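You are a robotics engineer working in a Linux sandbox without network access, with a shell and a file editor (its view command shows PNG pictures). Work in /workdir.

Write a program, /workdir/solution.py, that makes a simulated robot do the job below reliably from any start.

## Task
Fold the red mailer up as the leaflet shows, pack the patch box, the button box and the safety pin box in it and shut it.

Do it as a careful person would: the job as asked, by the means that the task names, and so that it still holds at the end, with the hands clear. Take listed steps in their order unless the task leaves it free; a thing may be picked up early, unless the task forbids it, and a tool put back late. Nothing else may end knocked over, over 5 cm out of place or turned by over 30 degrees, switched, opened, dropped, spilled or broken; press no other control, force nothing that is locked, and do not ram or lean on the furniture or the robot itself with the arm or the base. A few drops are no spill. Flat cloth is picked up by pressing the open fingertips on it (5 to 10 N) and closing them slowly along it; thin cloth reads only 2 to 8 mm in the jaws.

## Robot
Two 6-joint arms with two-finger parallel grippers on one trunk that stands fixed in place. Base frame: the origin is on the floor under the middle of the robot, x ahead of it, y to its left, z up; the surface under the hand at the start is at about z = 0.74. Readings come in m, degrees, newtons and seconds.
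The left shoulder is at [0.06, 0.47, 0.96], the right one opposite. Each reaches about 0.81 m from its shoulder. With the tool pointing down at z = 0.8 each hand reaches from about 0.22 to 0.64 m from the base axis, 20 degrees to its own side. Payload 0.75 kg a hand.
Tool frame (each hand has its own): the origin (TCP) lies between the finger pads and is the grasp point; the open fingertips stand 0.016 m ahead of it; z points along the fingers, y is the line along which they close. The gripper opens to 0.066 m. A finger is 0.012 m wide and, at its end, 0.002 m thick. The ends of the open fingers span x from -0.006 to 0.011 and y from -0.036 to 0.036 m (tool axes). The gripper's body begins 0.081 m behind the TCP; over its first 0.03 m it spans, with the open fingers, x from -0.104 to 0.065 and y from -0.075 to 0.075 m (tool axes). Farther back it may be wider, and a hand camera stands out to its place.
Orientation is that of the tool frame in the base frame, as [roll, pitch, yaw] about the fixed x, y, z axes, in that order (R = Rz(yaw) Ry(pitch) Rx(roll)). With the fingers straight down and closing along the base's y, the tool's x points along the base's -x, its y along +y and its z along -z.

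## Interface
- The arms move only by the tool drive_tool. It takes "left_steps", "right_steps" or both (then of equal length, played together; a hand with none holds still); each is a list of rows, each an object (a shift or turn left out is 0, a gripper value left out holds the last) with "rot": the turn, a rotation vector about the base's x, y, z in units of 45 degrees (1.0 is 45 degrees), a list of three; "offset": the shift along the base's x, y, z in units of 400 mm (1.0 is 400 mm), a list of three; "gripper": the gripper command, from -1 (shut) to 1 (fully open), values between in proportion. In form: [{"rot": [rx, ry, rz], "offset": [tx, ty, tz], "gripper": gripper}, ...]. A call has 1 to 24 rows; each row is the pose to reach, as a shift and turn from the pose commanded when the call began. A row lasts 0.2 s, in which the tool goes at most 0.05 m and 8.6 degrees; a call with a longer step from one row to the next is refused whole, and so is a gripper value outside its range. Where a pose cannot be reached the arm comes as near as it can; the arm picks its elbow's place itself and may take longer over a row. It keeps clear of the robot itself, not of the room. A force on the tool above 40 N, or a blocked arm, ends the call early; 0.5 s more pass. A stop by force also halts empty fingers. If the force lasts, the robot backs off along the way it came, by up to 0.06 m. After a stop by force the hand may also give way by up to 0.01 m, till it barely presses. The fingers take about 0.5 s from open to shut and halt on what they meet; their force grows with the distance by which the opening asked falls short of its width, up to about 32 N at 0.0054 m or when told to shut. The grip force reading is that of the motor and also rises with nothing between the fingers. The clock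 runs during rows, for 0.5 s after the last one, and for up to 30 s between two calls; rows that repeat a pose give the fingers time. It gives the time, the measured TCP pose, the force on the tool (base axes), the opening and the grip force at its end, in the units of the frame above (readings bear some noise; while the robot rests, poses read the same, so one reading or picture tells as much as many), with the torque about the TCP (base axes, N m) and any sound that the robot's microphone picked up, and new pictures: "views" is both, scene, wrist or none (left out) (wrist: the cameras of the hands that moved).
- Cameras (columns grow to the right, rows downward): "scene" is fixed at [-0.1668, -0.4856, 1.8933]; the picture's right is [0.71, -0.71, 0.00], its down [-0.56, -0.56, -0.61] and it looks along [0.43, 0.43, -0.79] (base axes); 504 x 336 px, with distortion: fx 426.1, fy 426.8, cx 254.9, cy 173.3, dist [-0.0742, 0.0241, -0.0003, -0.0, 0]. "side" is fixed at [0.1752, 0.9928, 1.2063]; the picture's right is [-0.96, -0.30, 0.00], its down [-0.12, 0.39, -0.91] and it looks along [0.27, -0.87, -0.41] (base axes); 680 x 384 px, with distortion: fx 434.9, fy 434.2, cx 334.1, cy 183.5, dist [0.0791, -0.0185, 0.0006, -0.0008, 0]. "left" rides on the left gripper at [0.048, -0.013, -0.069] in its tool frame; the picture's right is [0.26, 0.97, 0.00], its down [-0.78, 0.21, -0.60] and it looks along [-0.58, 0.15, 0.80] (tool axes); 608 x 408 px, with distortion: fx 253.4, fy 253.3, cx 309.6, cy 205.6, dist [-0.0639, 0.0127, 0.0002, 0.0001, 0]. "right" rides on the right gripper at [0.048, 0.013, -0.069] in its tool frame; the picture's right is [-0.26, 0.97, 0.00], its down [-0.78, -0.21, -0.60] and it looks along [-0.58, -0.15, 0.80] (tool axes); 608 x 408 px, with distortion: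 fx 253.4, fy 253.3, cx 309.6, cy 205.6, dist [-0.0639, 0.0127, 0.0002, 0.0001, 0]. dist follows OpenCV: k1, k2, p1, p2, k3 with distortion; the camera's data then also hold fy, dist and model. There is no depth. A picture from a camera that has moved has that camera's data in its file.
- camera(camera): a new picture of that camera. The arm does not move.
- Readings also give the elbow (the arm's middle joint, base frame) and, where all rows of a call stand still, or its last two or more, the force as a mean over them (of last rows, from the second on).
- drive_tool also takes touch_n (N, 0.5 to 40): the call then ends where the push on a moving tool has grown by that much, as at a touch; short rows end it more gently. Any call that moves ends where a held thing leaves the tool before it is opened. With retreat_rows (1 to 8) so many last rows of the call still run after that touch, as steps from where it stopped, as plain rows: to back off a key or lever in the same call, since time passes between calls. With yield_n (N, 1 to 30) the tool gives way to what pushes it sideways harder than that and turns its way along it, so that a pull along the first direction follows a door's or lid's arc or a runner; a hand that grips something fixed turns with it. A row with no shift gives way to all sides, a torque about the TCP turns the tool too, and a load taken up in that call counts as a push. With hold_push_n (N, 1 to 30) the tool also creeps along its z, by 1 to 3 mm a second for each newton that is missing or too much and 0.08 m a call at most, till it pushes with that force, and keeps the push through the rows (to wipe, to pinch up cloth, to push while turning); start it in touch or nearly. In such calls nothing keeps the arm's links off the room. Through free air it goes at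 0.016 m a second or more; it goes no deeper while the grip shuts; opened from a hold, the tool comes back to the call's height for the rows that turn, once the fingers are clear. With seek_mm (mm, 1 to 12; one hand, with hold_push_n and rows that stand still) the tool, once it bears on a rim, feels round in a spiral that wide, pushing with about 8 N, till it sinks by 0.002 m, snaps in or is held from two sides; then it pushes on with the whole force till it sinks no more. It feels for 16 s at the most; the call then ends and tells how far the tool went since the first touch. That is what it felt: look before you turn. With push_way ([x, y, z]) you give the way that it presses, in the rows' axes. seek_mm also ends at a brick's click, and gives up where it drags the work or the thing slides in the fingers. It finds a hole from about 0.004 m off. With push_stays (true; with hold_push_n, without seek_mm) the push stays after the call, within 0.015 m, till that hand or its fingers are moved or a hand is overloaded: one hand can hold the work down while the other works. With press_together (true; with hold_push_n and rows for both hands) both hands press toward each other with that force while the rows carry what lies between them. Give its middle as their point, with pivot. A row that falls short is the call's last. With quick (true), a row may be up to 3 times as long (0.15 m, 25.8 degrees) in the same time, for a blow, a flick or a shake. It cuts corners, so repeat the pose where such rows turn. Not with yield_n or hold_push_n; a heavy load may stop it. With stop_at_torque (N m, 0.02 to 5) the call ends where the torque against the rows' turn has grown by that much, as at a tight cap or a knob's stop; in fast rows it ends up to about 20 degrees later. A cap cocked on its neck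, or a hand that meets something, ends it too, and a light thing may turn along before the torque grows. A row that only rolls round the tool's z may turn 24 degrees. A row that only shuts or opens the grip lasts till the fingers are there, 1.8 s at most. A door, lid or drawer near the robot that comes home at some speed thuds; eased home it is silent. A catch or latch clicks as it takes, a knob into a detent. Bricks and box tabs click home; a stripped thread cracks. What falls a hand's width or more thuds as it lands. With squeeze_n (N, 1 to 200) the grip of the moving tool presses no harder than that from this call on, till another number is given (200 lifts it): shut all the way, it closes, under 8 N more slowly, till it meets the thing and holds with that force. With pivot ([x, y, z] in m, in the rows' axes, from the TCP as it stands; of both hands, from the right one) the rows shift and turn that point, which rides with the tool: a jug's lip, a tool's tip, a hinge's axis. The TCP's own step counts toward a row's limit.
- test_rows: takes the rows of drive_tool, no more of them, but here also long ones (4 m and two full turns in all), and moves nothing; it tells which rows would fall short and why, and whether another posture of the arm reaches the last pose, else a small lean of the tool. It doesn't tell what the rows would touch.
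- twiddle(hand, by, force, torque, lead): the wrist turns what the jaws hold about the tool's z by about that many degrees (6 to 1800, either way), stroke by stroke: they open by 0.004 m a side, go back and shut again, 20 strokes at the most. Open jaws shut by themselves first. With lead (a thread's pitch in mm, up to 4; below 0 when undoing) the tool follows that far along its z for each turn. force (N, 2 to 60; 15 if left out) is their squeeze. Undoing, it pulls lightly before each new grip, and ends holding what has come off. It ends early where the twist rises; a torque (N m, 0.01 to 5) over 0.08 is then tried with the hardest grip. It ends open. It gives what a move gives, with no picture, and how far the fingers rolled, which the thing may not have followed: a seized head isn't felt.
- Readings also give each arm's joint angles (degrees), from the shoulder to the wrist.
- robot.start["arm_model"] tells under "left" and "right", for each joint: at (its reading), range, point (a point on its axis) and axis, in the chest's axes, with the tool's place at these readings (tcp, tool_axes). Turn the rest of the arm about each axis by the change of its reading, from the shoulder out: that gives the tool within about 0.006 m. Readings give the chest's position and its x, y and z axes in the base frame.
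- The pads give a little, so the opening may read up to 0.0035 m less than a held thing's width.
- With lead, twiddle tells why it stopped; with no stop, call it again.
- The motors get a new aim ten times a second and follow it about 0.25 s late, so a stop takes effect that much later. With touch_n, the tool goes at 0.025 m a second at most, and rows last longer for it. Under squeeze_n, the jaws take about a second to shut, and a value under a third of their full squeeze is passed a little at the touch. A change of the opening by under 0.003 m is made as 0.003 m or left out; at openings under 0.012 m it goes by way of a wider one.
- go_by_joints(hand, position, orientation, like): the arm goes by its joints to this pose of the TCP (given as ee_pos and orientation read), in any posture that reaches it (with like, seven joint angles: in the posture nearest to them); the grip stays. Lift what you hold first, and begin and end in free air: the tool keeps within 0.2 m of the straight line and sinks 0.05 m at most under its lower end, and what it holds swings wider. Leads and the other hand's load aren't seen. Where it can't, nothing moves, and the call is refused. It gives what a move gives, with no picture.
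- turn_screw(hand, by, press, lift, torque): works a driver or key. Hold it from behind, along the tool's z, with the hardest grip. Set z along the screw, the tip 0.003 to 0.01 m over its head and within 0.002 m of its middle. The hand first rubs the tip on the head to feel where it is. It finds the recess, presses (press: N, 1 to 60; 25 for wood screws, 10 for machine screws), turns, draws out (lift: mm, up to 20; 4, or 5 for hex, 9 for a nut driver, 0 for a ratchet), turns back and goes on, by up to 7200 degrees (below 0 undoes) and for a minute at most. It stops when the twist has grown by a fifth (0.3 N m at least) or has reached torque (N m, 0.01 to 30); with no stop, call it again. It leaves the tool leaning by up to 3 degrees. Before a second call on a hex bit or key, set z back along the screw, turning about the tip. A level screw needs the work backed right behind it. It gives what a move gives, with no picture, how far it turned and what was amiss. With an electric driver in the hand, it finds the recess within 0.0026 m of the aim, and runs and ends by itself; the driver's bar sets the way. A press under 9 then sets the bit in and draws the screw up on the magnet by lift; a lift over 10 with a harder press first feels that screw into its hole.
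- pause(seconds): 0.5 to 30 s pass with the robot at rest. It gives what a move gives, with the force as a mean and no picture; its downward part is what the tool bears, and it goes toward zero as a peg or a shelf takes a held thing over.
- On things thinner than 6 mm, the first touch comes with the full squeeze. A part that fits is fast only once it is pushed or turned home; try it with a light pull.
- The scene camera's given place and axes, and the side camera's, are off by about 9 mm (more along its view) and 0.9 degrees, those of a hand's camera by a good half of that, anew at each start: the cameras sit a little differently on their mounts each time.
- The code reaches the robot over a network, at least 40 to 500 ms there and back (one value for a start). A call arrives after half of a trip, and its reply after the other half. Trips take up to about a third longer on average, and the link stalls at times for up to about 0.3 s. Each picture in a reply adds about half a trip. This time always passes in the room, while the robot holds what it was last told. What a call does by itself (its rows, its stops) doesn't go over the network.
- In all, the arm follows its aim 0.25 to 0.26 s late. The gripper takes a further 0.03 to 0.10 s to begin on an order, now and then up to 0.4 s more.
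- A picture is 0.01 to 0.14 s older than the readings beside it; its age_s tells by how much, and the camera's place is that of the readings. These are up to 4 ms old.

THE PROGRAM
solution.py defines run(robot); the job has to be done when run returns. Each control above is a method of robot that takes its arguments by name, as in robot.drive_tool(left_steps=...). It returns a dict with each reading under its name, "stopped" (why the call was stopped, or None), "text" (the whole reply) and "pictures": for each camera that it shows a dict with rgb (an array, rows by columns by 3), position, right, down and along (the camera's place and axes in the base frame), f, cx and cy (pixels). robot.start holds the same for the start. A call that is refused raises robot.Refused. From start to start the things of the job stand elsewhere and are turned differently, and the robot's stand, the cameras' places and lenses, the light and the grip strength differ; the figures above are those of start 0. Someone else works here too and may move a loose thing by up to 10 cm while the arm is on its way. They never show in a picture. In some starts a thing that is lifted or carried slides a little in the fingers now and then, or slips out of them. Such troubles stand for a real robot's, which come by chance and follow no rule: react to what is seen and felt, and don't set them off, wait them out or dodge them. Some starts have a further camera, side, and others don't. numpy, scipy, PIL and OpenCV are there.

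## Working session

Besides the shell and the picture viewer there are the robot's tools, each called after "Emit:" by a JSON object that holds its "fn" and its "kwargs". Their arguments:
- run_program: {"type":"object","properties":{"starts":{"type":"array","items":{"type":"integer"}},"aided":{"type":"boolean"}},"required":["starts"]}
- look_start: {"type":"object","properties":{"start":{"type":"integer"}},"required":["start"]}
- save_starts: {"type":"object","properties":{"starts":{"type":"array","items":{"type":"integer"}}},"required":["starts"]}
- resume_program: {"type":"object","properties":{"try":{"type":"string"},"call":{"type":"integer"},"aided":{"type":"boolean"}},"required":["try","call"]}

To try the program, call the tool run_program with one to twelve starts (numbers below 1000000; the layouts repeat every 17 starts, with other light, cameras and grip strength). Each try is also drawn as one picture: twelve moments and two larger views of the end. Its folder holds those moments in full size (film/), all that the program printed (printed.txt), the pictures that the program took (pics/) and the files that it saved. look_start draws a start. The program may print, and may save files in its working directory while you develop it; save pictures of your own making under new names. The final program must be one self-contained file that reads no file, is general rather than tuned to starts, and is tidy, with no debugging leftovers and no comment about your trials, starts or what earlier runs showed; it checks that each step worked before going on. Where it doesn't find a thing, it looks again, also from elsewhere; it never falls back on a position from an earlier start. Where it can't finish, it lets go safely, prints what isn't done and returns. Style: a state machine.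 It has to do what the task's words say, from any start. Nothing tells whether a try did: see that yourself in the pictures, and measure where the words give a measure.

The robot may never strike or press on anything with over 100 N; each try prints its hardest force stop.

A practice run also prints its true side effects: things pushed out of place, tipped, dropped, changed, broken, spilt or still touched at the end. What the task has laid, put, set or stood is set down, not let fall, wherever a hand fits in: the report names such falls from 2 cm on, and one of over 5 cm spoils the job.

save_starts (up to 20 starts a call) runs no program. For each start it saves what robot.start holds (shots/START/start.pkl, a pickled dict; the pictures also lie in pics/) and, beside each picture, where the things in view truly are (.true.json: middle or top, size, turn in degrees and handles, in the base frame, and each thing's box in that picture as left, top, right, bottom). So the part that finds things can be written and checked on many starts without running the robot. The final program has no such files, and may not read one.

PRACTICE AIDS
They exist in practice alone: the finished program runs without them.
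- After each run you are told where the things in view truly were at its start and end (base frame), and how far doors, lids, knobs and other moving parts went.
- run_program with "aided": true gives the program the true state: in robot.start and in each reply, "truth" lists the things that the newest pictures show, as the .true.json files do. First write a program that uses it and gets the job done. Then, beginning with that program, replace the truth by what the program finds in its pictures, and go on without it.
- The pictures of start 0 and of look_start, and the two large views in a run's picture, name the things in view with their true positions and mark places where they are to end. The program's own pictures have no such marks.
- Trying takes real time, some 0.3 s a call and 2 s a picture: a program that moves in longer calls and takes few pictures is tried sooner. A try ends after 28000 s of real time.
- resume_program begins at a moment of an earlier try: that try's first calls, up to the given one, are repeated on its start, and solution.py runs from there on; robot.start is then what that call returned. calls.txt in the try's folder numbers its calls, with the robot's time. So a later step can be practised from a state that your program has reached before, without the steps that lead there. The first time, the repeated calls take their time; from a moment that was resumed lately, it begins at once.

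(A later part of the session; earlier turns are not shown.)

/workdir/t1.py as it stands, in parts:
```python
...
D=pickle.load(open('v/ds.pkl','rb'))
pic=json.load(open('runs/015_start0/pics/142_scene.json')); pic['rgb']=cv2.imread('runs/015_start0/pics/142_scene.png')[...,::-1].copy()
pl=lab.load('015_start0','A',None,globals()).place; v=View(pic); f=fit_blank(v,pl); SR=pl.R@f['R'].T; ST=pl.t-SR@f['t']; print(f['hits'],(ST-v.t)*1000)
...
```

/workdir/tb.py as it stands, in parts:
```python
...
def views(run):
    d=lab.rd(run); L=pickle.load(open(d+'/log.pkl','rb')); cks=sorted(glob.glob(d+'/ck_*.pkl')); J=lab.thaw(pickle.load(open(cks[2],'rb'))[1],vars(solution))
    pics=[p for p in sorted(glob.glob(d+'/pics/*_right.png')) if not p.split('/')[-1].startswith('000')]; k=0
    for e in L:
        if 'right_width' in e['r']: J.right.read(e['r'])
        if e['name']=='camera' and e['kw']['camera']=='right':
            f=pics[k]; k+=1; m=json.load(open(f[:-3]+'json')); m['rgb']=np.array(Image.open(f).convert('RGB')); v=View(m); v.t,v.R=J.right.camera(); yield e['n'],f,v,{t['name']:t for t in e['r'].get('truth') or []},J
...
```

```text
truly, parts that move: red mailer right inner wall turns from 90 (shut) to 0 (open) degrees: 0 at the start, 0 to 109.3 on the way, 89.2 at the end; red mailer front wall turns from 90 (shut) to 0 (open) degrees: 0 at the start, 0 to 146.5 on the way, 89.3 at the end; red mailer left outer wall turns from 90 (shut) to 0 (open) degrees: -0 at the start, -0.3 to 90.3 on the way, 89.6 at the end; red mailer left front ear turns from 90 (shut) to 0 (open) degrees: -0 at the start, -23.3 to 149.6 on the way, 89.5 at the end; red mailer left wall top turns from 90 (shut) to 0 (open) degrees: 0 at the start, -0.2 to 99.2 on the way, 90.2 at the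 end; red mailer back wall turns from 90 (shut) to 0 (open) degrees: -0 at the start, -0 to 91 on the way, 91 at the end; red mailer right wall top turns from 90 (shut) to 0 (open) degrees: 0 at the start, -0.2 to 95.7 on the way, 90.3 at the end; red mailer left back ear turns from 90 (shut) to 0 (open) degrees: 0 at the start, -20.7 to 153.3 on the way, 89.5 at the end

start 88: the program ran to its end; ended at 1574 s after 917 calls; force stops 2, the hardest at 46 N; side effects: none; picture: runs/080_start88/film.png
truly, at the start (base frame, m): red mailer middle [0.415, 0.36, 0.741], turned -83.0 degrees; patch box middle [0.443, -0.029, 0.748], turned -79.0 degrees; red mailer inside top [0.419, 0.36, 0.743], turned -83.0 degrees; button box middle [0.324, -0.013, 0.748], turned -103.0 degrees; safety pin box middle [0.529, -0.011, 0.748], turned -102.0 degrees; red mailer front wall middle [0.321, 0.348, 0.741], turned to 0.0 degrees (shut 90.0, open 0.0); red mailer right front ear middle [0.336, 0.228, 0.741], turned to -0.0 degrees (shut 90.0, open 0.0); red mailer right outer wall middle [0.431, 0.226, 0.741], turned to -0.0 degrees (shut 90.0, open 0.0); red mailer right wall top middle [0.436, 0.186, 0.741], turned to 0.0 degrees (shut 90.0, open 0.0); red mailer right inner wall middle [0.441, 0.147, 0.741], turned to 0.0 degrees (shut 90.0, open 0.0); red mailer left front ear middle [0.307, 0.469, 0.741], turned to -0.0 degrees (shut 90.0, open 0.0); red mailer back wall middle [0.51, 0.371, 0.741], turned to -0.0 degrees (shut 90.0, open 0.0); red mailer right back ear middle [0.523, 0.25, 0.741], turned to 0.0 degrees (shut 90.0, open 0.0); red mailer left outer wall middle [0.399, 0.494, 0.741], turned to -0.0 degrees (shut 90.0, open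 0.0); red mailer left wall top middle [0.394, 0.533, 0.741], turned to 0.0 degrees (shut 90.0, open 0.0); red mailer left back ear middle [0.494, 0.491, 0.741], turned to 0.0 degrees (shut 90.0, open 0.0)
truly, at the end (base frame, m): red mailer middle [0.382, 0.002, 0.741], turned -89.0 degrees; patch box middle [0.388, 0.056, 0.751], turned -1.0 degrees; red mailer inside top [0.386, 0.002, 0.743], turned -89.0 degrees; button box middle [0.388, -0.055, 0.751], turned 1.0 degrees; safety pin box middle [0.386, -0.001, 0.751], turned -179.0 degrees; red mailer left wall top middle [0.381, 0.097, 0.815], turned to 89.8 degrees (shut 90.0, open 0.0); red mailer right wall top middle [0.384, -0.093, 0.815], turned to 89.5 degrees (shut 90.0, open 0.0); red mailer left front ear middle [0.348, 0.097, 0.777], turned to 89.5 degrees (shut 90.0, open 0.0); red mailer right front ear middle [0.351, -0.093, 0.777], turned to 89.5 degrees (shut 90.0, open 0.0); red mailer left outer wall middle [0.381, 0.101, 0.778], turned to 89.6 degrees (shut 90.0, open 0.0); red mailer right outer wall middle [0.384, -0.096, 0.778], turned to 89.6 degrees (shut 90.0, open 0.0); red mailer left inner wall middle [0.381, 0.094, 0.779], turned to 89.6 degrees (shut 90.0, open 0.0); red mailer left lid wing middle [0.383, 0.089, 0.785], turned to 90.5 degrees (shut 90.0, open 0.0); red mailer right inner wall middle [0.383, -0.089, 0.779], turned to 89.9 degrees (shut 90.0, open 0.0); red mailer right lid wing middle [0.385, -0.084, 0.785], turned to 91.8 degrees (shut 90.0, open 0.0); red mailer left back ear middle [0.413, 0.098, 0.776], turned to 89.5 degrees (shut 90.0, open 0.0)
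truly, parts that move: red mailer front wall turns from 90 (shut) to 0 (open) degrees: 0 at the start, 0 to 146.6 on the way, 89.3 at the end; red mailer right front ear turns from 90 (shut) to 0 (open) degrees: -0 at the start, -23.8 to 154.4 on the way, 89.5 at the end; red mailer right outer wall turns from 90 (shut) to 0 (open) degrees: -0 at the start, -0.8 to 90.3 on the way, 89.6 at the end; red mailer right wall top turns from 90 (shut) to 0 (open) degrees: 0 at the start, -0.2 to 98.3 on the way, 89.5 at the end; red mailer right inner wall turns from 90 (shut) to 0 (open) degrees: 0 at the start, 0 to 108 on the way, 89.9 at the end; red mailer left front ear turns from 90 (shut) to 0 (open) degrees: -0 at the start, -23.8 to 152.7 on the way, 89.5 at the end; red mailer back wall turns from 90 (shut) to 0 (open) degrees: -0 at the start, -0 to 91 on the way, 91 at the end; red mailer right back ear turns from 90 (shut) to 0 (open) degrees: 0 at the start, -18.3 to 153.6 on the way, 89.5 at the end
Stopped while trying to roll the left wall: stopped in row 11 (left hand): the force on the tool passed its limit at 45 N (the readings are from after the stop); the commanded pose is now the measured one
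Stopped while trying to roll the left wall: stopped in row 10 (left hand): the force on the tool passed its limit at 46 N (the readings are from after the stop); the commanded pose is now the measured one

start 89: the program ran to its end; ended at 1521 s after 791 calls; force stops 0; side effects: none; picture: runs/080_start89/film.png
truly, at the start (base frame, m): red mailer middle [0.417, 0.328, 0.741], turned -88.0 degrees; patch box middle [0.432, 0.001, 0.748], turned -98.0 degrees; red mailer inside top [0.421, 0.328, 0.743], turned -88.0 degrees; button box middle [0.331, 0.015, 0.748], turned -93.0 degrees; safety pin box middle [0.525, 0.01, 0.748], turned -97.0 degrees; red mailer front wall middle [0.322, 0.324, 0.741], turned to 0.0 degrees (shut 90.0, open 0.0); red mailer right inner wall middle [0.424, 0.114, 0.741], turned to 0.0 degrees (shut 90.0, open 0.0); red mailer left front ear middle [0.319, 0.446, 0.741], turned to -0.0 degrees (shut 90.0, open 0.0); red mailer left outer wall middle [0.412, 0.462, 0.741], turned to -0.0 degrees (shut 90.0, open 0.0); red mailer back wall middle [0.513, 0.331, 0.741], turned to -0.0 degrees (shut 90.0, open 0.0); red mailer right front ear middle [0.327, 0.203, 0.741], turned to -0.0 degrees (shut 90.0, open 0.0); red mailer right wall top middle [0.423, 0.153, 0.741], turned to 0.0 degrees (shut 90.0, open 0.0); red mailer right outer wall middle [0.422, 0.193, 0.741], turned to -0.0 degrees (shut 90.0, open 0.0); red mailer left wall top middle [0.411, 0.502, 0.741], turned to 0.0 degrees (shut 90.0, open 0.0); red mailer left back ear middle [0.507, 0.452, 0.741], turned to 0.0 degrees (shut 90.0, open 0.0); red mailer right back ear middle [0.515, 0.209, 0.741], turned to 0.0 degrees (shut 90.0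, open 0.0)
truly, at the end (base frame, m): red mailer middle [0.374, 0.008, 0.741], turned -90.0 degrees; patch box middle [0.378, 0.059, 0.751], turned -1.0 degrees; red mailer inside top [0.378, 0.008, 0.743], turned -90.0 degrees; button box middle [0.379, -0.05, 0.751], turned 2.0 degrees; safety pin box middle [0.377, 0.003, 0.751], turned -180.0 degrees; red mailer left wall top middle [0.373, 0.104, 0.814], turned to 91.1 degrees (shut 90.0, open 0.0); red mailer left front ear middle [0.34, 0.103, 0.777], turned to 89.5 degrees (shut 90.0, open 0.0); red mailer left outer wall middle [0.373, 0.107, 0.778], turned to 89.6 degrees (shut 90.0, open 0.0); red mailer right wall top middle [0.374, -0.087, 0.815], turned to 89.3 degrees (shut 90.0, open 0.0); red mailer left lid wing middle [0.375, 0.095, 0.785], turned to 90.3 degrees (shut 90.0, open 0.0); red mailer left inner wall middle [0.373, 0.1, 0.778], turned to 88.3 degrees (shut 90.0, open 0.0); red mailer left back ear middle [0.405, 0.104, 0.776], turned to 89.5 degrees (shut 90.0, open 0.0); red mailer right front ear middle [0.341, -0.087, 0.777], turned to 89.5 degrees (shut 90.0, open 0.0); red mailer right outer wall middle [0.374, -0.09, 0.778], turned to 89.6 degrees (shut 90.0, open 0.0); red mailer right inner wall middle [0.374, -0.083, 0.779], turned to 90.1 degrees (shut 90.0, open 0.0); red mailer right lid wing middle [0.376, -0.078, 0.785], turned to 90.8 degrees (shut 90.0, open 0.0)
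truly, parts that move: red mailer front wall turns from 90 (shut) to 0 (open) degrees: 0 at the start, 0 to 150.5 on the way, 89.4 at the end; red mailer right inner wall turns from 90 (shut) to 0 (open) degrees: 0 at the start, 0 to 110.5 on the way, 90.1 at the end; red mailer left front ear turns from 90 (shut) to 0 (open) degrees: -0 at the start, -36.6 to 150.6 on the way, 89.5 at the end; red mailer left outer wall turns from 90 (shut) to 0 (open) degrees: -0 at the start, -0.9 to 90 on the way, 89.6 at the end; red mailer back wall turns from 90 (shut) to 0 (open) degrees: -0 at the start, -0 to 90.8 on the way, 90.8 at the end; red mailer right front ear turns from 90 (shut) to 0 (open) degrees: -0 at the start, -36.6 to 151.1 on the way, 89.5 at the end; red mailer right wall top turns from 90 (shut) to 0 (open) degrees: 0 at the start, -0.1 to 99.1 on the way, 89.3 at the end; red mailer right outer wall turns from 90 (shut) to 0 (open) degrees: -0 at the start, -1.3 to 90.3 on the way, 89.6 at the end

start 90: the program ran to its end; ended at 1339 s after 619 calls; force stops 0; side effects: none; picture: runs/080_start90/film.png
truly, at the start (base frame, m): red mailer middle [0.37, 0.303, 0.741], turned -89.0 degrees; patch box middle [0.396, -0.042, 0.748], turned -95.0 degrees; red mailer inside top [0.374, 0.303, 0.743], turned -89.0 degrees; button box middle [0.279, -0.043, 0.748], turned -105.0 degrees; safety pin box middle [0.475, -0.032, 0.748], turned -94.0 degrees; red mailer right inner wall middle [0.372, 0.089, 0.741], turned to 0.0 degrees (shut 90.0, open 0.0); red mailer front wall middle [0.274, 0.302, 0.741], turned to 0.0 degrees (shut 90.0, open 0.0); red mailer right wall top middle [0.371, 0.129, 0.741], turned to 0.0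 degrees (shut 90.0, open 0.0); red mailer back wall middle [0.465, 0.304, 0.741], turned to -0.0 degrees (shut 90.0, open 0.0); red mailer left front ear middle [0.274, 0.424, 0.741], turned to -0.0 degrees (shut 90.0, open 0.0); red mailer right front ear middle [0.277, 0.181, 0.741], turned to -0.0 degrees (shut 90.0, open 0.0); red mailer left outer wall middle [0.368, 0.438, 0.741], turned to -0.0 degrees (shut 90.0, open 0.0); red mailer right outer wall middle [0.371, 0.168, 0.741], turned to -0.0 degrees (shut 90.0, open 0.0); red mailer left back ear middle [0.462, 0.426, 0.741], turned to 0.0 degrees (shut 90.0, open 0.0); red mailer left wall top middle [0.368, 0.478, 0.741], turned to 0.0 degrees (shut 90.0, open 0.0); red mailer right back ear middle [0.465, 0.183, 0.741], turned to 0.0 degrees (shut 90.0, open 0.0)
truly, at the end (base frame, m): red mailer middle [0.405, -0.002, 0.741], turned -68.0 degrees; patch box middle [0.479, -0.127, 0.748], turned -2.0 degrees; red mailer inside top [0.408, -0.001, 0.743], turned -68.0 degrees; button box middle [0.36, -0.322, 0.748], turned -17.0 degrees; safety pin box middle [0.496, -0.355, 0.748], turned 21.0 degrees; red mailer left lid wing middle [0.43, 0.131, 0.87], turned to -1.3 degrees (shut 90.0, open 0.0); red mailer left wall top middle [0.369, 0.086, 0.815], turned to 90.3 degrees (shut 90.0, open 0.0); red mailer right wall top middle [0.441, -0.09, 0.815], turned to 90.1 degrees (shut 90.0, open 0.0); red mailer left outer wall middle [0.368, 0.089, 0.778], turned to 89.6 degrees (shut 90.0, open 0.0); red mailer right front ear middle [0.41, -0.103, 0.777], turned to 89.5 degrees (shut 90.0, open 0.0); red mailer left back ear middle [0.399, 0.098, 0.777], turned to 89.5 degrees (shut 90.0, open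 0.0); red mailer left inner wall middle [0.37, 0.083, 0.779], turned to 89.2 degrees (shut 90.0, open 0.0); red mailer left front ear middle [0.339, 0.074, 0.777], turned to 89.5 degrees (shut 90.0, open 0.0); tea towel middle [0.402, 0.701, 0.76], its own corners [[0.445, 0.688, 0.741], [0.481, 0.808, 0.742], [0.404, 0.788, 0.742], [0.287, 0.644, 0.741]], 24% lying open; red mailer right lid wing middle [0.516, -0.08, 0.87], turned to -1.5 degrees (shut 90.0, open 0.0); red mailer right outer wall middle [0.442, -0.093, 0.778], turned to 89.6 degrees (shut 90.0, open 0.0)
truly, parts that move: red mailer right inner wall turns from 90 (shut) to 0 (open) degrees: 0 at the start, 0 to 108.2 on the way, 89.4 at the end; red mailer front wall turns from 90 (shut) to 0 (open) degrees: 0 at the start, 0 to 150.5 on the way, 89.4 at the end; red mailer right wall top turns from 90 (shut) to 0 (open) degrees: 0 at the start, -0.4 to 99 on the way, 90.1 at the end; red mailer back wall turns from 90 (shut) to 0 (open) degrees: -0 at the start, -0 to 89.6 on the way, 89.6 at the end; red mailer left front ear turns from 90 (shut) to 0 (open) degrees: -0 at the start, -36.8 to 151.6 on the way, 89.5 at the end; red mailer right front ear turns from 90 (shut) to 0 (open) degrees: -0 at the start, -36.8 to 154.5 on the way, 89.5 at the end; red mailer left outer wall turns from 90 (shut) to 0 (open) degrees: -0 at the start, -0.7 to 90.3 on the way, 89.6 at the end; red mailer right outer wall turns from 90 (shut) to 0 (open) degrees: -0 at the start, -1.5 to 90.3 on the way, 89.6 at the end
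Gave up: the patch box is out of reach. Not done: pack the patch box, stow the patch box, pack the button box, stow the button box, pack the safety pin box, tidy the row of boxes, fold the tuck flap, fold the right wing, fold the left wing, see that the lid is open, shut the lid.

start 91: the program ran to its end; ended at 1490 s after 704 calls; force stops 0; side effects: none; picture: runs/080_start91/film.png
truly, at the start (base frame, m): red mailer middle [0.418, 0.246, 0.741], turned -86.0 degrees; patch box middle [0.431, -0.123, 0.748], turned -113.0 degrees; red mailer inside top [0.422, 0.246, 0.743], turned -86.0 degrees; button box middle [0.327, -0.075, 0.748], turned -95.0 degrees; safety pin box middle [0.54, -0.121, 0.748], turned -98.0 degrees; red mailer right inner wall middle [0.434, 0.032, 0.741], turned to 0.0 degrees (shut 90.0, open 0.0); red mailer right wall top middle [0.431, 0.071, 0.741], turned to 0.0 degrees (shut 90.0, open 0.0); red mailer front wall middle [0.323, 0.239, 0.741], turned to 0.0 degrees (shut 90.0, open 0.0); red mailer right front ear middle [0.333, 0.118, 0.741], turned to -0.0 degrees (shut 90.0, open 0.0); red mailer right outer wall middle [0.428, 0.111, 0.741], turned to -0.0 degrees (shut 90.0, open 0.0); red mailer left front ear middle [0.315, 0.36, 0.741], turned to -0.0 degrees (shut 90.0, open 0.0); red mailer left outer wall middle [0.408, 0.38, 0.741], turned to -0.0 degrees (shut 90.0, open 0.0); red mailer back wall middle [0.514, 0.253, 0.741], turned to -0.0 degrees (shut 90.0, open 0.0); red mailer left wall top middle [0.405, 0.42, 0.741], turned to 0.0 degrees (shut 90.0, open 0.0); red mailer right back ear middle [0.521, 0.131, 0.741], turned to 0.0 degrees (shut 90.0, open 0.0); red mailer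 left back ear middle [0.503, 0.374, 0.741], turned to 0.0 degrees (shut 90.0, open 0.0)
truly, at the end (base frame, m): red mailer middle [0.37, 0.006, 0.741], turned -91.0 degrees; patch box middle [0.375, 0.056, 0.751], turned -2.0 degrees; red mailer inside top [0.374, 0.006, 0.743], turned -91.0 degrees; button box middle [0.372, -0.052, 0.751], turned 1.0 degrees; safety pin box middle [0.376, 0.001, 0.751], turned 0.0 degrees; red mailer left wall top middle [0.372, 0.102, 0.815], turned to 89.9 degrees (shut 90.0, open 0.0); red mailer right wall top middle [0.368, -0.089, 0.815], turned to 89.5 degrees (shut 90.0, open 0.0); red mailer left front ear middle [0.339, 0.102, 0.777], turned to 89.5 degrees (shut 90.0, open 0.0); red mailer left outer wall middle [0.372, 0.105, 0.778], turned to 89.6 degrees (shut 90.0, open 0.0); tea towel middle [0.452, 0.651, 0.76], its own corners [[0.495, 0.638, 0.741], [0.531, 0.758, 0.742], [0.454, 0.738, 0.742], [0.337, 0.594, 0.741]], 24% lying open; red mailer left inner wall middle [0.372, 0.098, 0.779], turned to 89.5 degrees (shut 90.0, open 0.0); red mailer left lid wing middle [0.373, 0.093, 0.785], turned to 90.5 degrees (shut 90.0, open 0.0); red mailer right front ear middle [0.335, -0.088, 0.777], turned to 89.5 degrees (shut 90.0, open 0.0); red mailer right outer wall middle [0.368, -0.092, 0.778], turned to 89.6 degrees (shut 90.0, open 0.0); red mailer left back ear middle [0.404, 0.101, 0.776], turned to 89.5 degrees (shut 90.0, open 0.0); red mailer right lid wing middle [0.37, -0.081, 0.785], turned to 89.2 degrees (shut 90.0, open 0.0)
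truly, parts that move: red mailer right inner wall turns from 90 (shut) to 0 (open) degrees: 0 at the start, 0 to 109.4 on the way, 90 at the end; red mailer right wall top turns from 90 (shut) to 0 (open) degrees: 0 at the start, -0.2 to 98.1 on the way, 89.5 at the end; red mailer front wall turns from 90 (shut) to 0 (open) degrees: 0 at the start, 0 to 148.3 on the way, 89.4 at the end; red mailer right front ear turns from 90 (shut) to 0 (open) degrees: -0 at the start, -27.8 to 152.5 on the way, 89.5 at the end; red mailer right outer wall turns from 90 (shut) to 0 (open) degrees: -0 at the start, -1.2 to 90.3 on the way, 89.6 at the end; red mailer left front ear turns from 90 (shut) to 0 (open) degrees: -0 at the start, -27.8 to 150.9 on the way, 89.5 at the end; red mailer left outer wall turns from 90 (shut) to 0 (open) degrees: -0 at the start, -0.4 to 90.3 on the way, 89.6 at the end; red mailer back wall turns from 90 (shut) to 0 (open) degrees: -0 at the start, -0 to 90.8 on the way, 90.8 at the end
```

```bash
cd /workdir
for s in 81 90 72; do echo == $s; ls runs/080_start$s/pics/*.png | xargs -n1 basename | sed 's/.png//' | sort -n | tail -32 | tr '\n' ' '; echo; tail -45 runs/080_start$s/calls.txt | awk '{printf "%s:%s:%s ",$1,$2,substr($4,1,3)}'; echo; done
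```

```text
== 81
000_left 000_right 000_scene 000_side 005_scene 009_left 012_left 016_left 019_left 023_left 027_left 031_left 035_left 040_right 043_right 047_right 050_right 054_right 058_right 062_scene 066_right 067_scene 070_right 071_scene 074_right 075_scene 080_right 093_right 104_right 109_right 116_right 
54:88.1:cam 55:89.8:go_ 56:91.1:pau 57:91.4:cam 58:91.8:cam 59:93.3:go_ 60:94.5:pau 61:94.8:cam 62:95.3:cam 63:121.2:go_ 64:122.8:dri 65:124.0:pau 66:124.3:cam 67:126.1:dri 68:127.5:dri 69:128.9:dri 70:130.2:dri 71:131.6:dri 72:133.5:dri 73:136.3:dri 74:138.1:dri 75:142.1:dri 76:143.4:pau 77:143.6:cam 78:145.2:dri 79:146.6:dri 80:147.9:dri 81:149.3:dri 82:151.3:dri 83:153.1:dri 84:155.1:dri 85:156.3:pau 86:156.6:cam 87:172.1:go_ 88:173.7:dri 89:174.9:pau 90:175.2:cam 91:178.4:dri 92:179.8:dri 93:194.1:go_ 94:195.7:dri 95:197.0:pau 96:197.2:cam 97:198.4:go_ 98:201.0:go_ 
== 90
463_right 485_scene 486_left 487_right 506_scene 507_left 518_scene 519_left 533_scene 534_right 543_right 547_right 559_right 565_right 566_scene 570_right 583_right 588_right 589_scene 593_right 602_right 607_right 608_scene 612_right 622_right 627_right 628_scene 632_right 642_right 647_right 648_scene 652_right 
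575:1250.9:dri 576:1252.5:dri 577:1255.7:go_ 578:1257.3:dri 579:1258.6:pau 580:1258.8:cam 581:1262.1:go_ 582:1263.1:go_ 583:1265.0:go_ 584:1266.3:pau 585:1266.6:cam 586:1267.0:cam 587:1271.1:go_ 588:1272.7:dri 589:1274.0:pau 590:1274.3:cam 591:1278.0:dri 592:1279.4:dri 593:1280.8:dri 594:1286.2:dri 595:1291.4:dri 596:1293.0:dri 597:1296.2:go_ 598:1297.8:dri 599:1299.0:pau 600:1299.3:cam 601:1302.6:go_ 602:1303.7:go_ 603:1305.5:go_ 604:1306.8:pau 605:1307.1:cam 606:1307.5:cam 607:1312.0:go_ 608:1313.6:dri 609:1314.8:pau 610:1315.1:cam 611:1318.5:dri 612:1319.9:dri 613:1321.3:dri 614:1322.7:dri 615:1328.1:dri 616:1333.4:dri 617:1335.0:dri 618:1337.2:go_ 619:1339.2:go_ 
== 72
859_left 860_right 876_scene 877_left 878_right 880_scene 881_left 882_right 896_scene 897_left 898_right 900_scene 901_left 902_right 918_scene 919_left 920_right 922_scene 923_left 924_right 937_scene 938_left 939_right 941_scene 942_left 943_right 956_scene 957_left 958_right 960_scene 961_left 962_right 
892:1699.8:go_ 893:1700.6:go_ 894:1702.3:go_ 895:1703.4:pau 896:1703.5:cam 897:1703.7:cam 898:1703.9:cam 899:1718.8:pau 900:1718.9:cam 901:1719.1:cam 902:1719.2:cam 903:1729.1:go_ 904:1730.9:dri 905:1732.8:dri 906:1733.6:go_ 907:1735.8:go_ 908:1738.6:dri 909:1740.7:dri 910:1743.1:dri 911:1745.1:go_ 912:1746.0:go_ 913:1747.6:go_ 914:1748.7:pau 915:1748.8:cam 916:1749.0:cam 917:1749.2:cam 918:1763.3:pau 919:1763.4:cam 920:1763.6:cam 921:1763.8:cam 922:1773.4:go_ 923:1775.3:dri 924:1776.5:dri 925:1777.7:dri 926:1779.0:dri 927:1780.2:dri 928:1782.0:dri 929:1782.9:go_ 930:1785.0:go_ 931:1787.9:dri 932:1789.9:dri 933:1792.3:dri 934:1794.4:go_ 935:1796.5:go_ 936:1799.3:go_ 
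```

View /workdir/runs/080_start90/film.png

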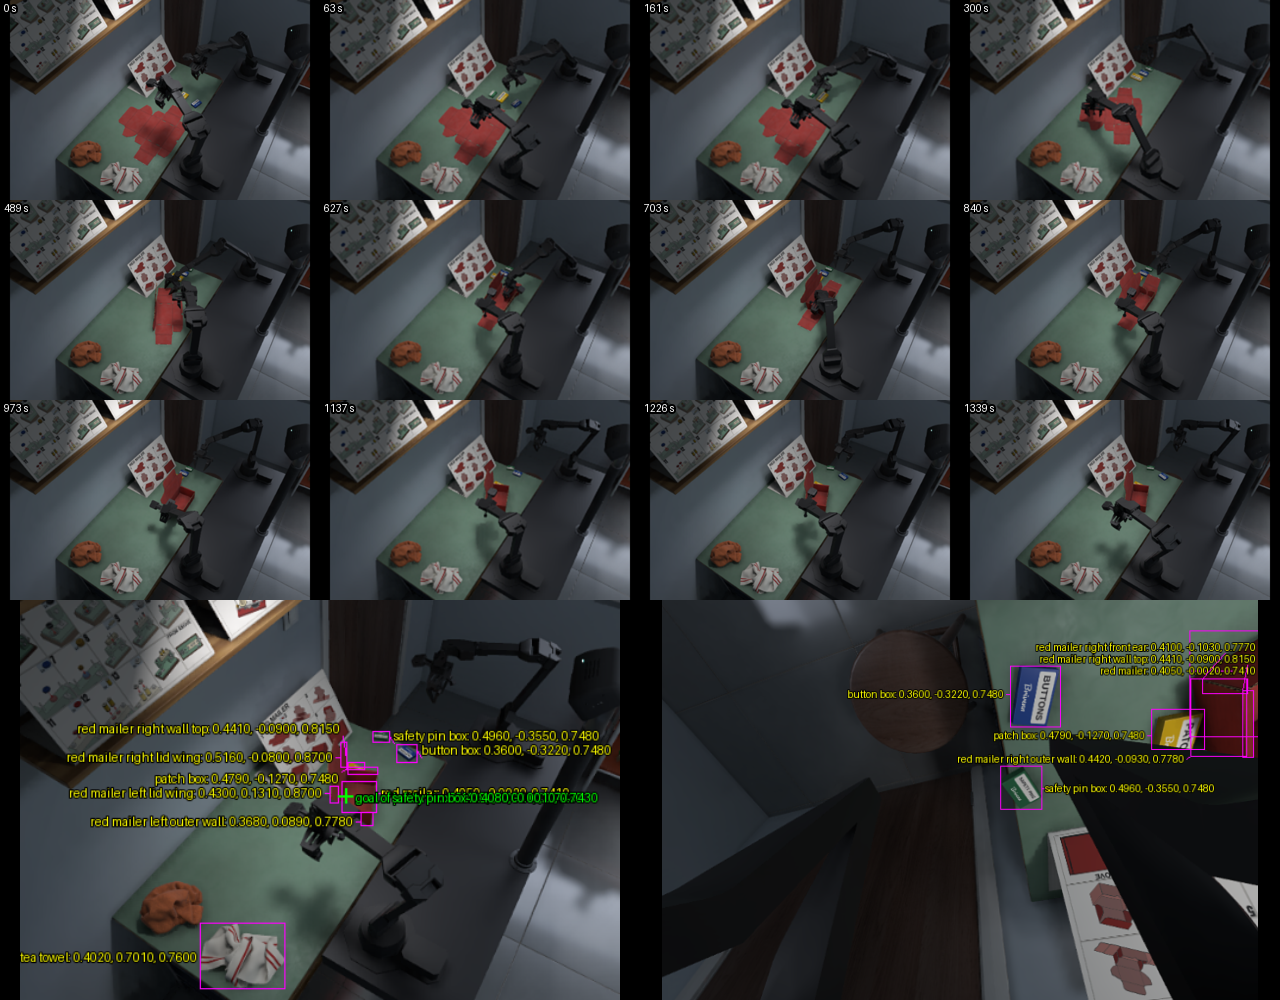

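```bash
cd /workdir && cat > pm.py <<'E'
"pm.py run_start cols width name... : montage of pictures"
import sys,cv2,numpy as np
d='runs/'+sys.argv[1].replace('.','_start')+'/pics/'; C=int(sys.argv[2]); W=int(sys.argv[3]); ims=[]
for n in sys.argv[4:]:
    im=cv2.resize((255*(cv2.imread(d+n+'.png')/255)**.7).astype('uint8'),(W,W*2//3),interpolation=cv2.INTER_AREA); cv2.putText(im,n,(3,14),0,.5,(0,255,255),1); ims.append(im)
ims+=[ims[0]*0]*(-len(ims)%C)
cv2.imwrite('v/a.png',np.vstack([np.hstack(ims[i:i+C]) for i in range(0,len(ims),C)]))
E
ls runs/080_start90/pics/*_right.png | xargs -n1 basename | sed 's/_right.png//' | sort -n | tr '\n' ' '; python3 pm.py 080.90 4 330 463_right 487_right 534_right 543_right 547_right 559_right 565_right 570_right 583_right 588_right 593_right 602_right; sed -n 505,575p runs/080_start90/calls.txt | awk '{printf "%s:%s:%s ",$1,$2,substr($4,1,3)}'
```

```text
000 037 040 044 048 052 059 063 067 073 086 099 104 118 127 132 144 157 214 217 220 224 227 230 233 237 365 375 386 395 400 423 431 443 456 463 487 534 543 547 559 565 570 583 588 593 602 607 612 622 627 632 642 647 652 505:1105.8:pau 506:1106.1:cam 507:1109.6:dri 508:1111.0:dri 509:1112.4:dri 510:1113.8:dri 511:1115.2:dri 512:1120.7:dri 513:1125.9:dri 514:1127.5:dri 515:1130.6:go_ 516:1132.3:dri 517:1133.5:pau 518:1133.9:cam 519:1137.2:go_ 520:1138.2:go_ 521:1140.0:go_ 522:1141.4:pau 523:1141.7:cam 524:1142.1:cam 525:1146.3:go_ 526:1148.0:dri 527:1149.2:pau 528:1149.5:cam 529:1153.2:dri 530:1154.6:dri 531:1156.0:dri 532:1157.4:dri 533:1158.9:dri 534:1160.3:dri 535:1165.8:dri 536:1171.0:dri 537:1172.6:dri 538:1175.8:go_ 539:1177.4:dri 540:1178.6:pau 541:1179.0:cam 542:1182.3:go_ 543:1183.3:go_ 544:1185.2:go_ 545:1186.4:pau 546:1186.7:cam 547:1187.2:cam 548:1191.5:go_ 549:1193.1:dri 550:1194.4:pau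 551:1194.7:cam 552:1198.0:dri 553:1199.5:dri 554:1204.9:dri 555:1210.1:dri 556:1211.7:dri 557:1214.8:go_ 558:1216.4:dri 559:1217.7:pau 560:1218.0:cam 561:1221.3:go_ 562:1222.3:go_ 563:1224.2:go_ 564:1225.5:pau 565:1225.8:cam 566:1226.2:cam 567:1230.8:go_ 568:1232.4:dri 569:1233.7:pau 570:1234.0:cam 571:1237.4:dri 572:1238.8:dri 573:1240.2:dri 574:1245.6:dri 575:1250.9:dri 
```

View /workdir/v/a.png

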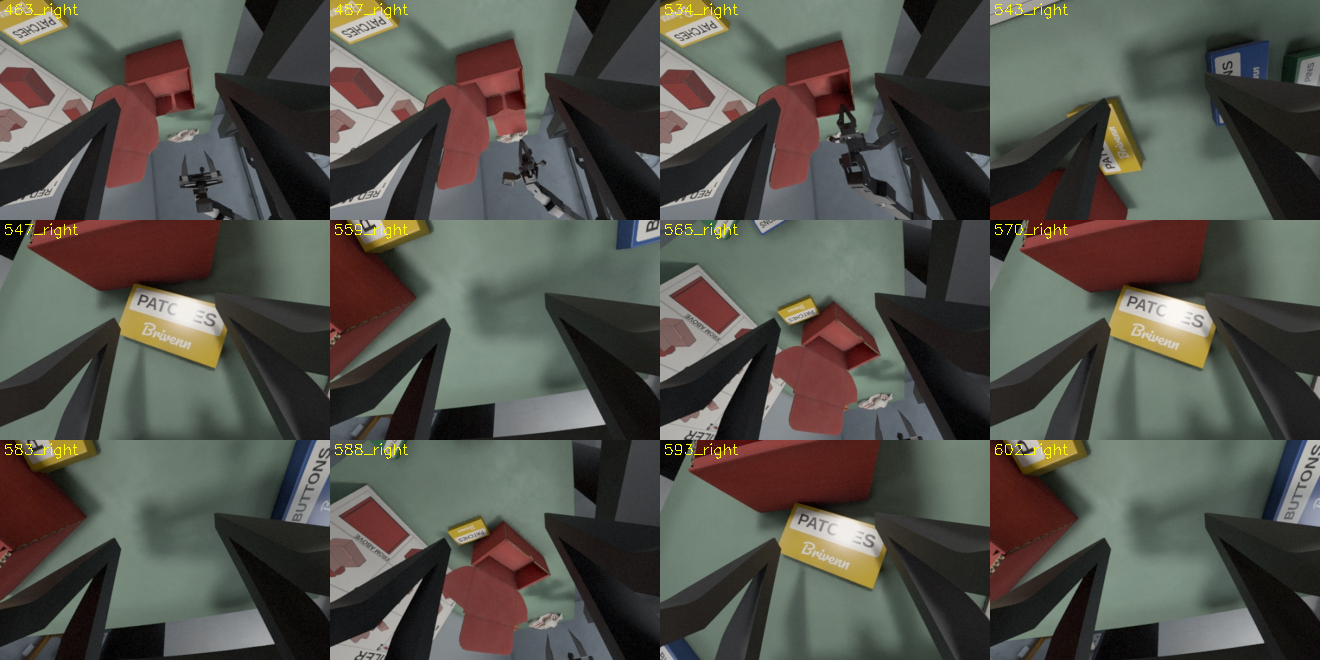

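```bash
cd /workdir && cat lab.py; ls runs/080_start72/pics/*_scene.png | xargs -n1 basename | sed 's/_scene.png//' | sort -n | tail -18 | tr '\n' ' '
```

```text
"dev harness: logging robot proxy, truth, checkpoints"
import pickle, contextlib, glob, time, traceback, numpy as np
np.set_printoptions(precision=1,suppress=True,linewidth=170)
DRY=False
class Proxy:
    def __init__(s,robot,n0=0):
        s._r=robot; s.start=robot.start; s.Refused=robot.Refused; s.n=n0; s.log=[]; s.T={}; s.ALL={}; s.time=0; s.note('start',{},robot.start)
    def note(s,name,kw,r):
        if r.get('truth'): s.T={t['name'].replace('red mailer ',''):t for t in r['truth']}; s.ALL.update(s.T)
        s.time=r.get('time_s',s.time)
        s.log.append(dict(n=s.n,name=name,kw=kw,r={k:v for k,v in r.items() if k!='pictures'}))
        if r.get('stopped'): print('   [%d] stopped:'%s.n,r['stopped'][:140])
        for l in r.get('text','').split('\n'):
            if 'short by' in l or 'sound' in l or 'heard' in l: print('   [%d]'%s.n,l[:200])
    def __getattr__(s,name):
        if name.startswith('_'): raise AttributeError(name)
        def f(**kw):
            s.n+=1; r=getattr(s._r,name)(**kw); s.note(name,kw,r); return r
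        return f
    def angles(s,tag=''):
        m=s.T.get('red mailer',{})
        print('[%d]'%s.n,tag,m.get('centre'),m.get('yaw',-90)+90,m.get('tilt'),{short(k):v['now'] for k,v in s.T.items() if abs(v.get('now',0))>0.9})
def short(k):
    k=k.replace(' wall','').replace('lid wing','wing'); w=k.split()
    return k if len(w)==1 else ''.join(x[0] for x in w)
def save(job,name):
    rig=getattr(job,'rig',job); r=rig.robot; rig.robot=None
    import copy
    pickle.dump((r.n,freeze(job)),open(f'ck_{name}.pkl','wb')); rig.robot=r; print('CHECKPOINT',name,'call',r.n)
def freeze(o,memo=None):
    memo={} if memo is None else memo
    if id(o) in memo: return memo[id(o)]
    if type(o).__name__=='function': return {'__fn':o.__name__}
    if isinstance(o,dict): return {k:freeze(v,memo) for k,v in o.items()}
    if isinstance(o,(list,tuple)): return type(o)(freeze(v,memo) for v in o)
    if hasattr(o,'__dict__') and not callable(o):
        d=memo[id(o)]={'__cls':type(o).__name__}; d.update({k:freeze(v,memo) for k,v in o.__dict__.items()}); return d
    return o
def thaw(o,G,memo=None):
    memo={} if memo is None else memo
    if id(o) in memo: return memo[id(o)]
    if isinstance(o,dict):
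        if '__fn' in o: return G[o['__fn']]
        if '__cls' in o:
            x=memo[id(o)]=object.__new__(G[o['__cls']]); x.__dict__.update({k:thaw(v,G,memo) for k,v in o.items() if k!='__cls'}); return x
        return {k:thaw(v,G,memo) for k,v in o.items()}
    if isinstance(o,(list,tuple)): return type(o)(thaw(v,G,memo) for v in o)
    return o
def load(run,name,P,G):
    n,o=pickle.load(open(glob.glob(f'/workdir/runs/{run}/ck_{name}.pkl')[0],'rb')); job=thaw(o,G); rig=getattr(job,'rig',job); rig.robot=P
    for a in rig.arms:
        if not hasattr(a,'push'): a.push=np.zeros(3)
    if P is not None: P.n=n
    return job
def main(robot,body):
    with open('out.txt','w',buffering=1) as f, contextlib.redirect_stdout(f):
        P=Proxy(robot); t=time.time()
        try: body(P)
        except Exception: traceback.print_exc(file=f)
        finally: pickle.dump(P.log,open('log.pkl','wb')); print('real time %.0f s'%(time.time()-t))
def save2(job,n,i):
    if DRY: return
    r=job.rig.robot; job.rig.robot=None
    try: pickle.dump((i,freeze(job)),open('ck_%04d.pkl'%n,'wb'))
    finally: job.rig.robot=r
def load2(run,n,P,G):
    i,o=pickle.load(open(rd(run)+'/ck_%04d.pkl'%n,'rb')); job=thaw(o,G); job.rig.robot=P; P.n=n
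    return job,i
def rd(spec):
    "run folder from '48' or '48.3'"
    r,_,s=str(spec).partition('.'); return glob.glob('/workdir/runs/%03d_start%s'%(int(r),s or '*'))[0]
800 817 823 827 831 848 854 858 876 880 896 900 918 922 937 941 956 960 
```

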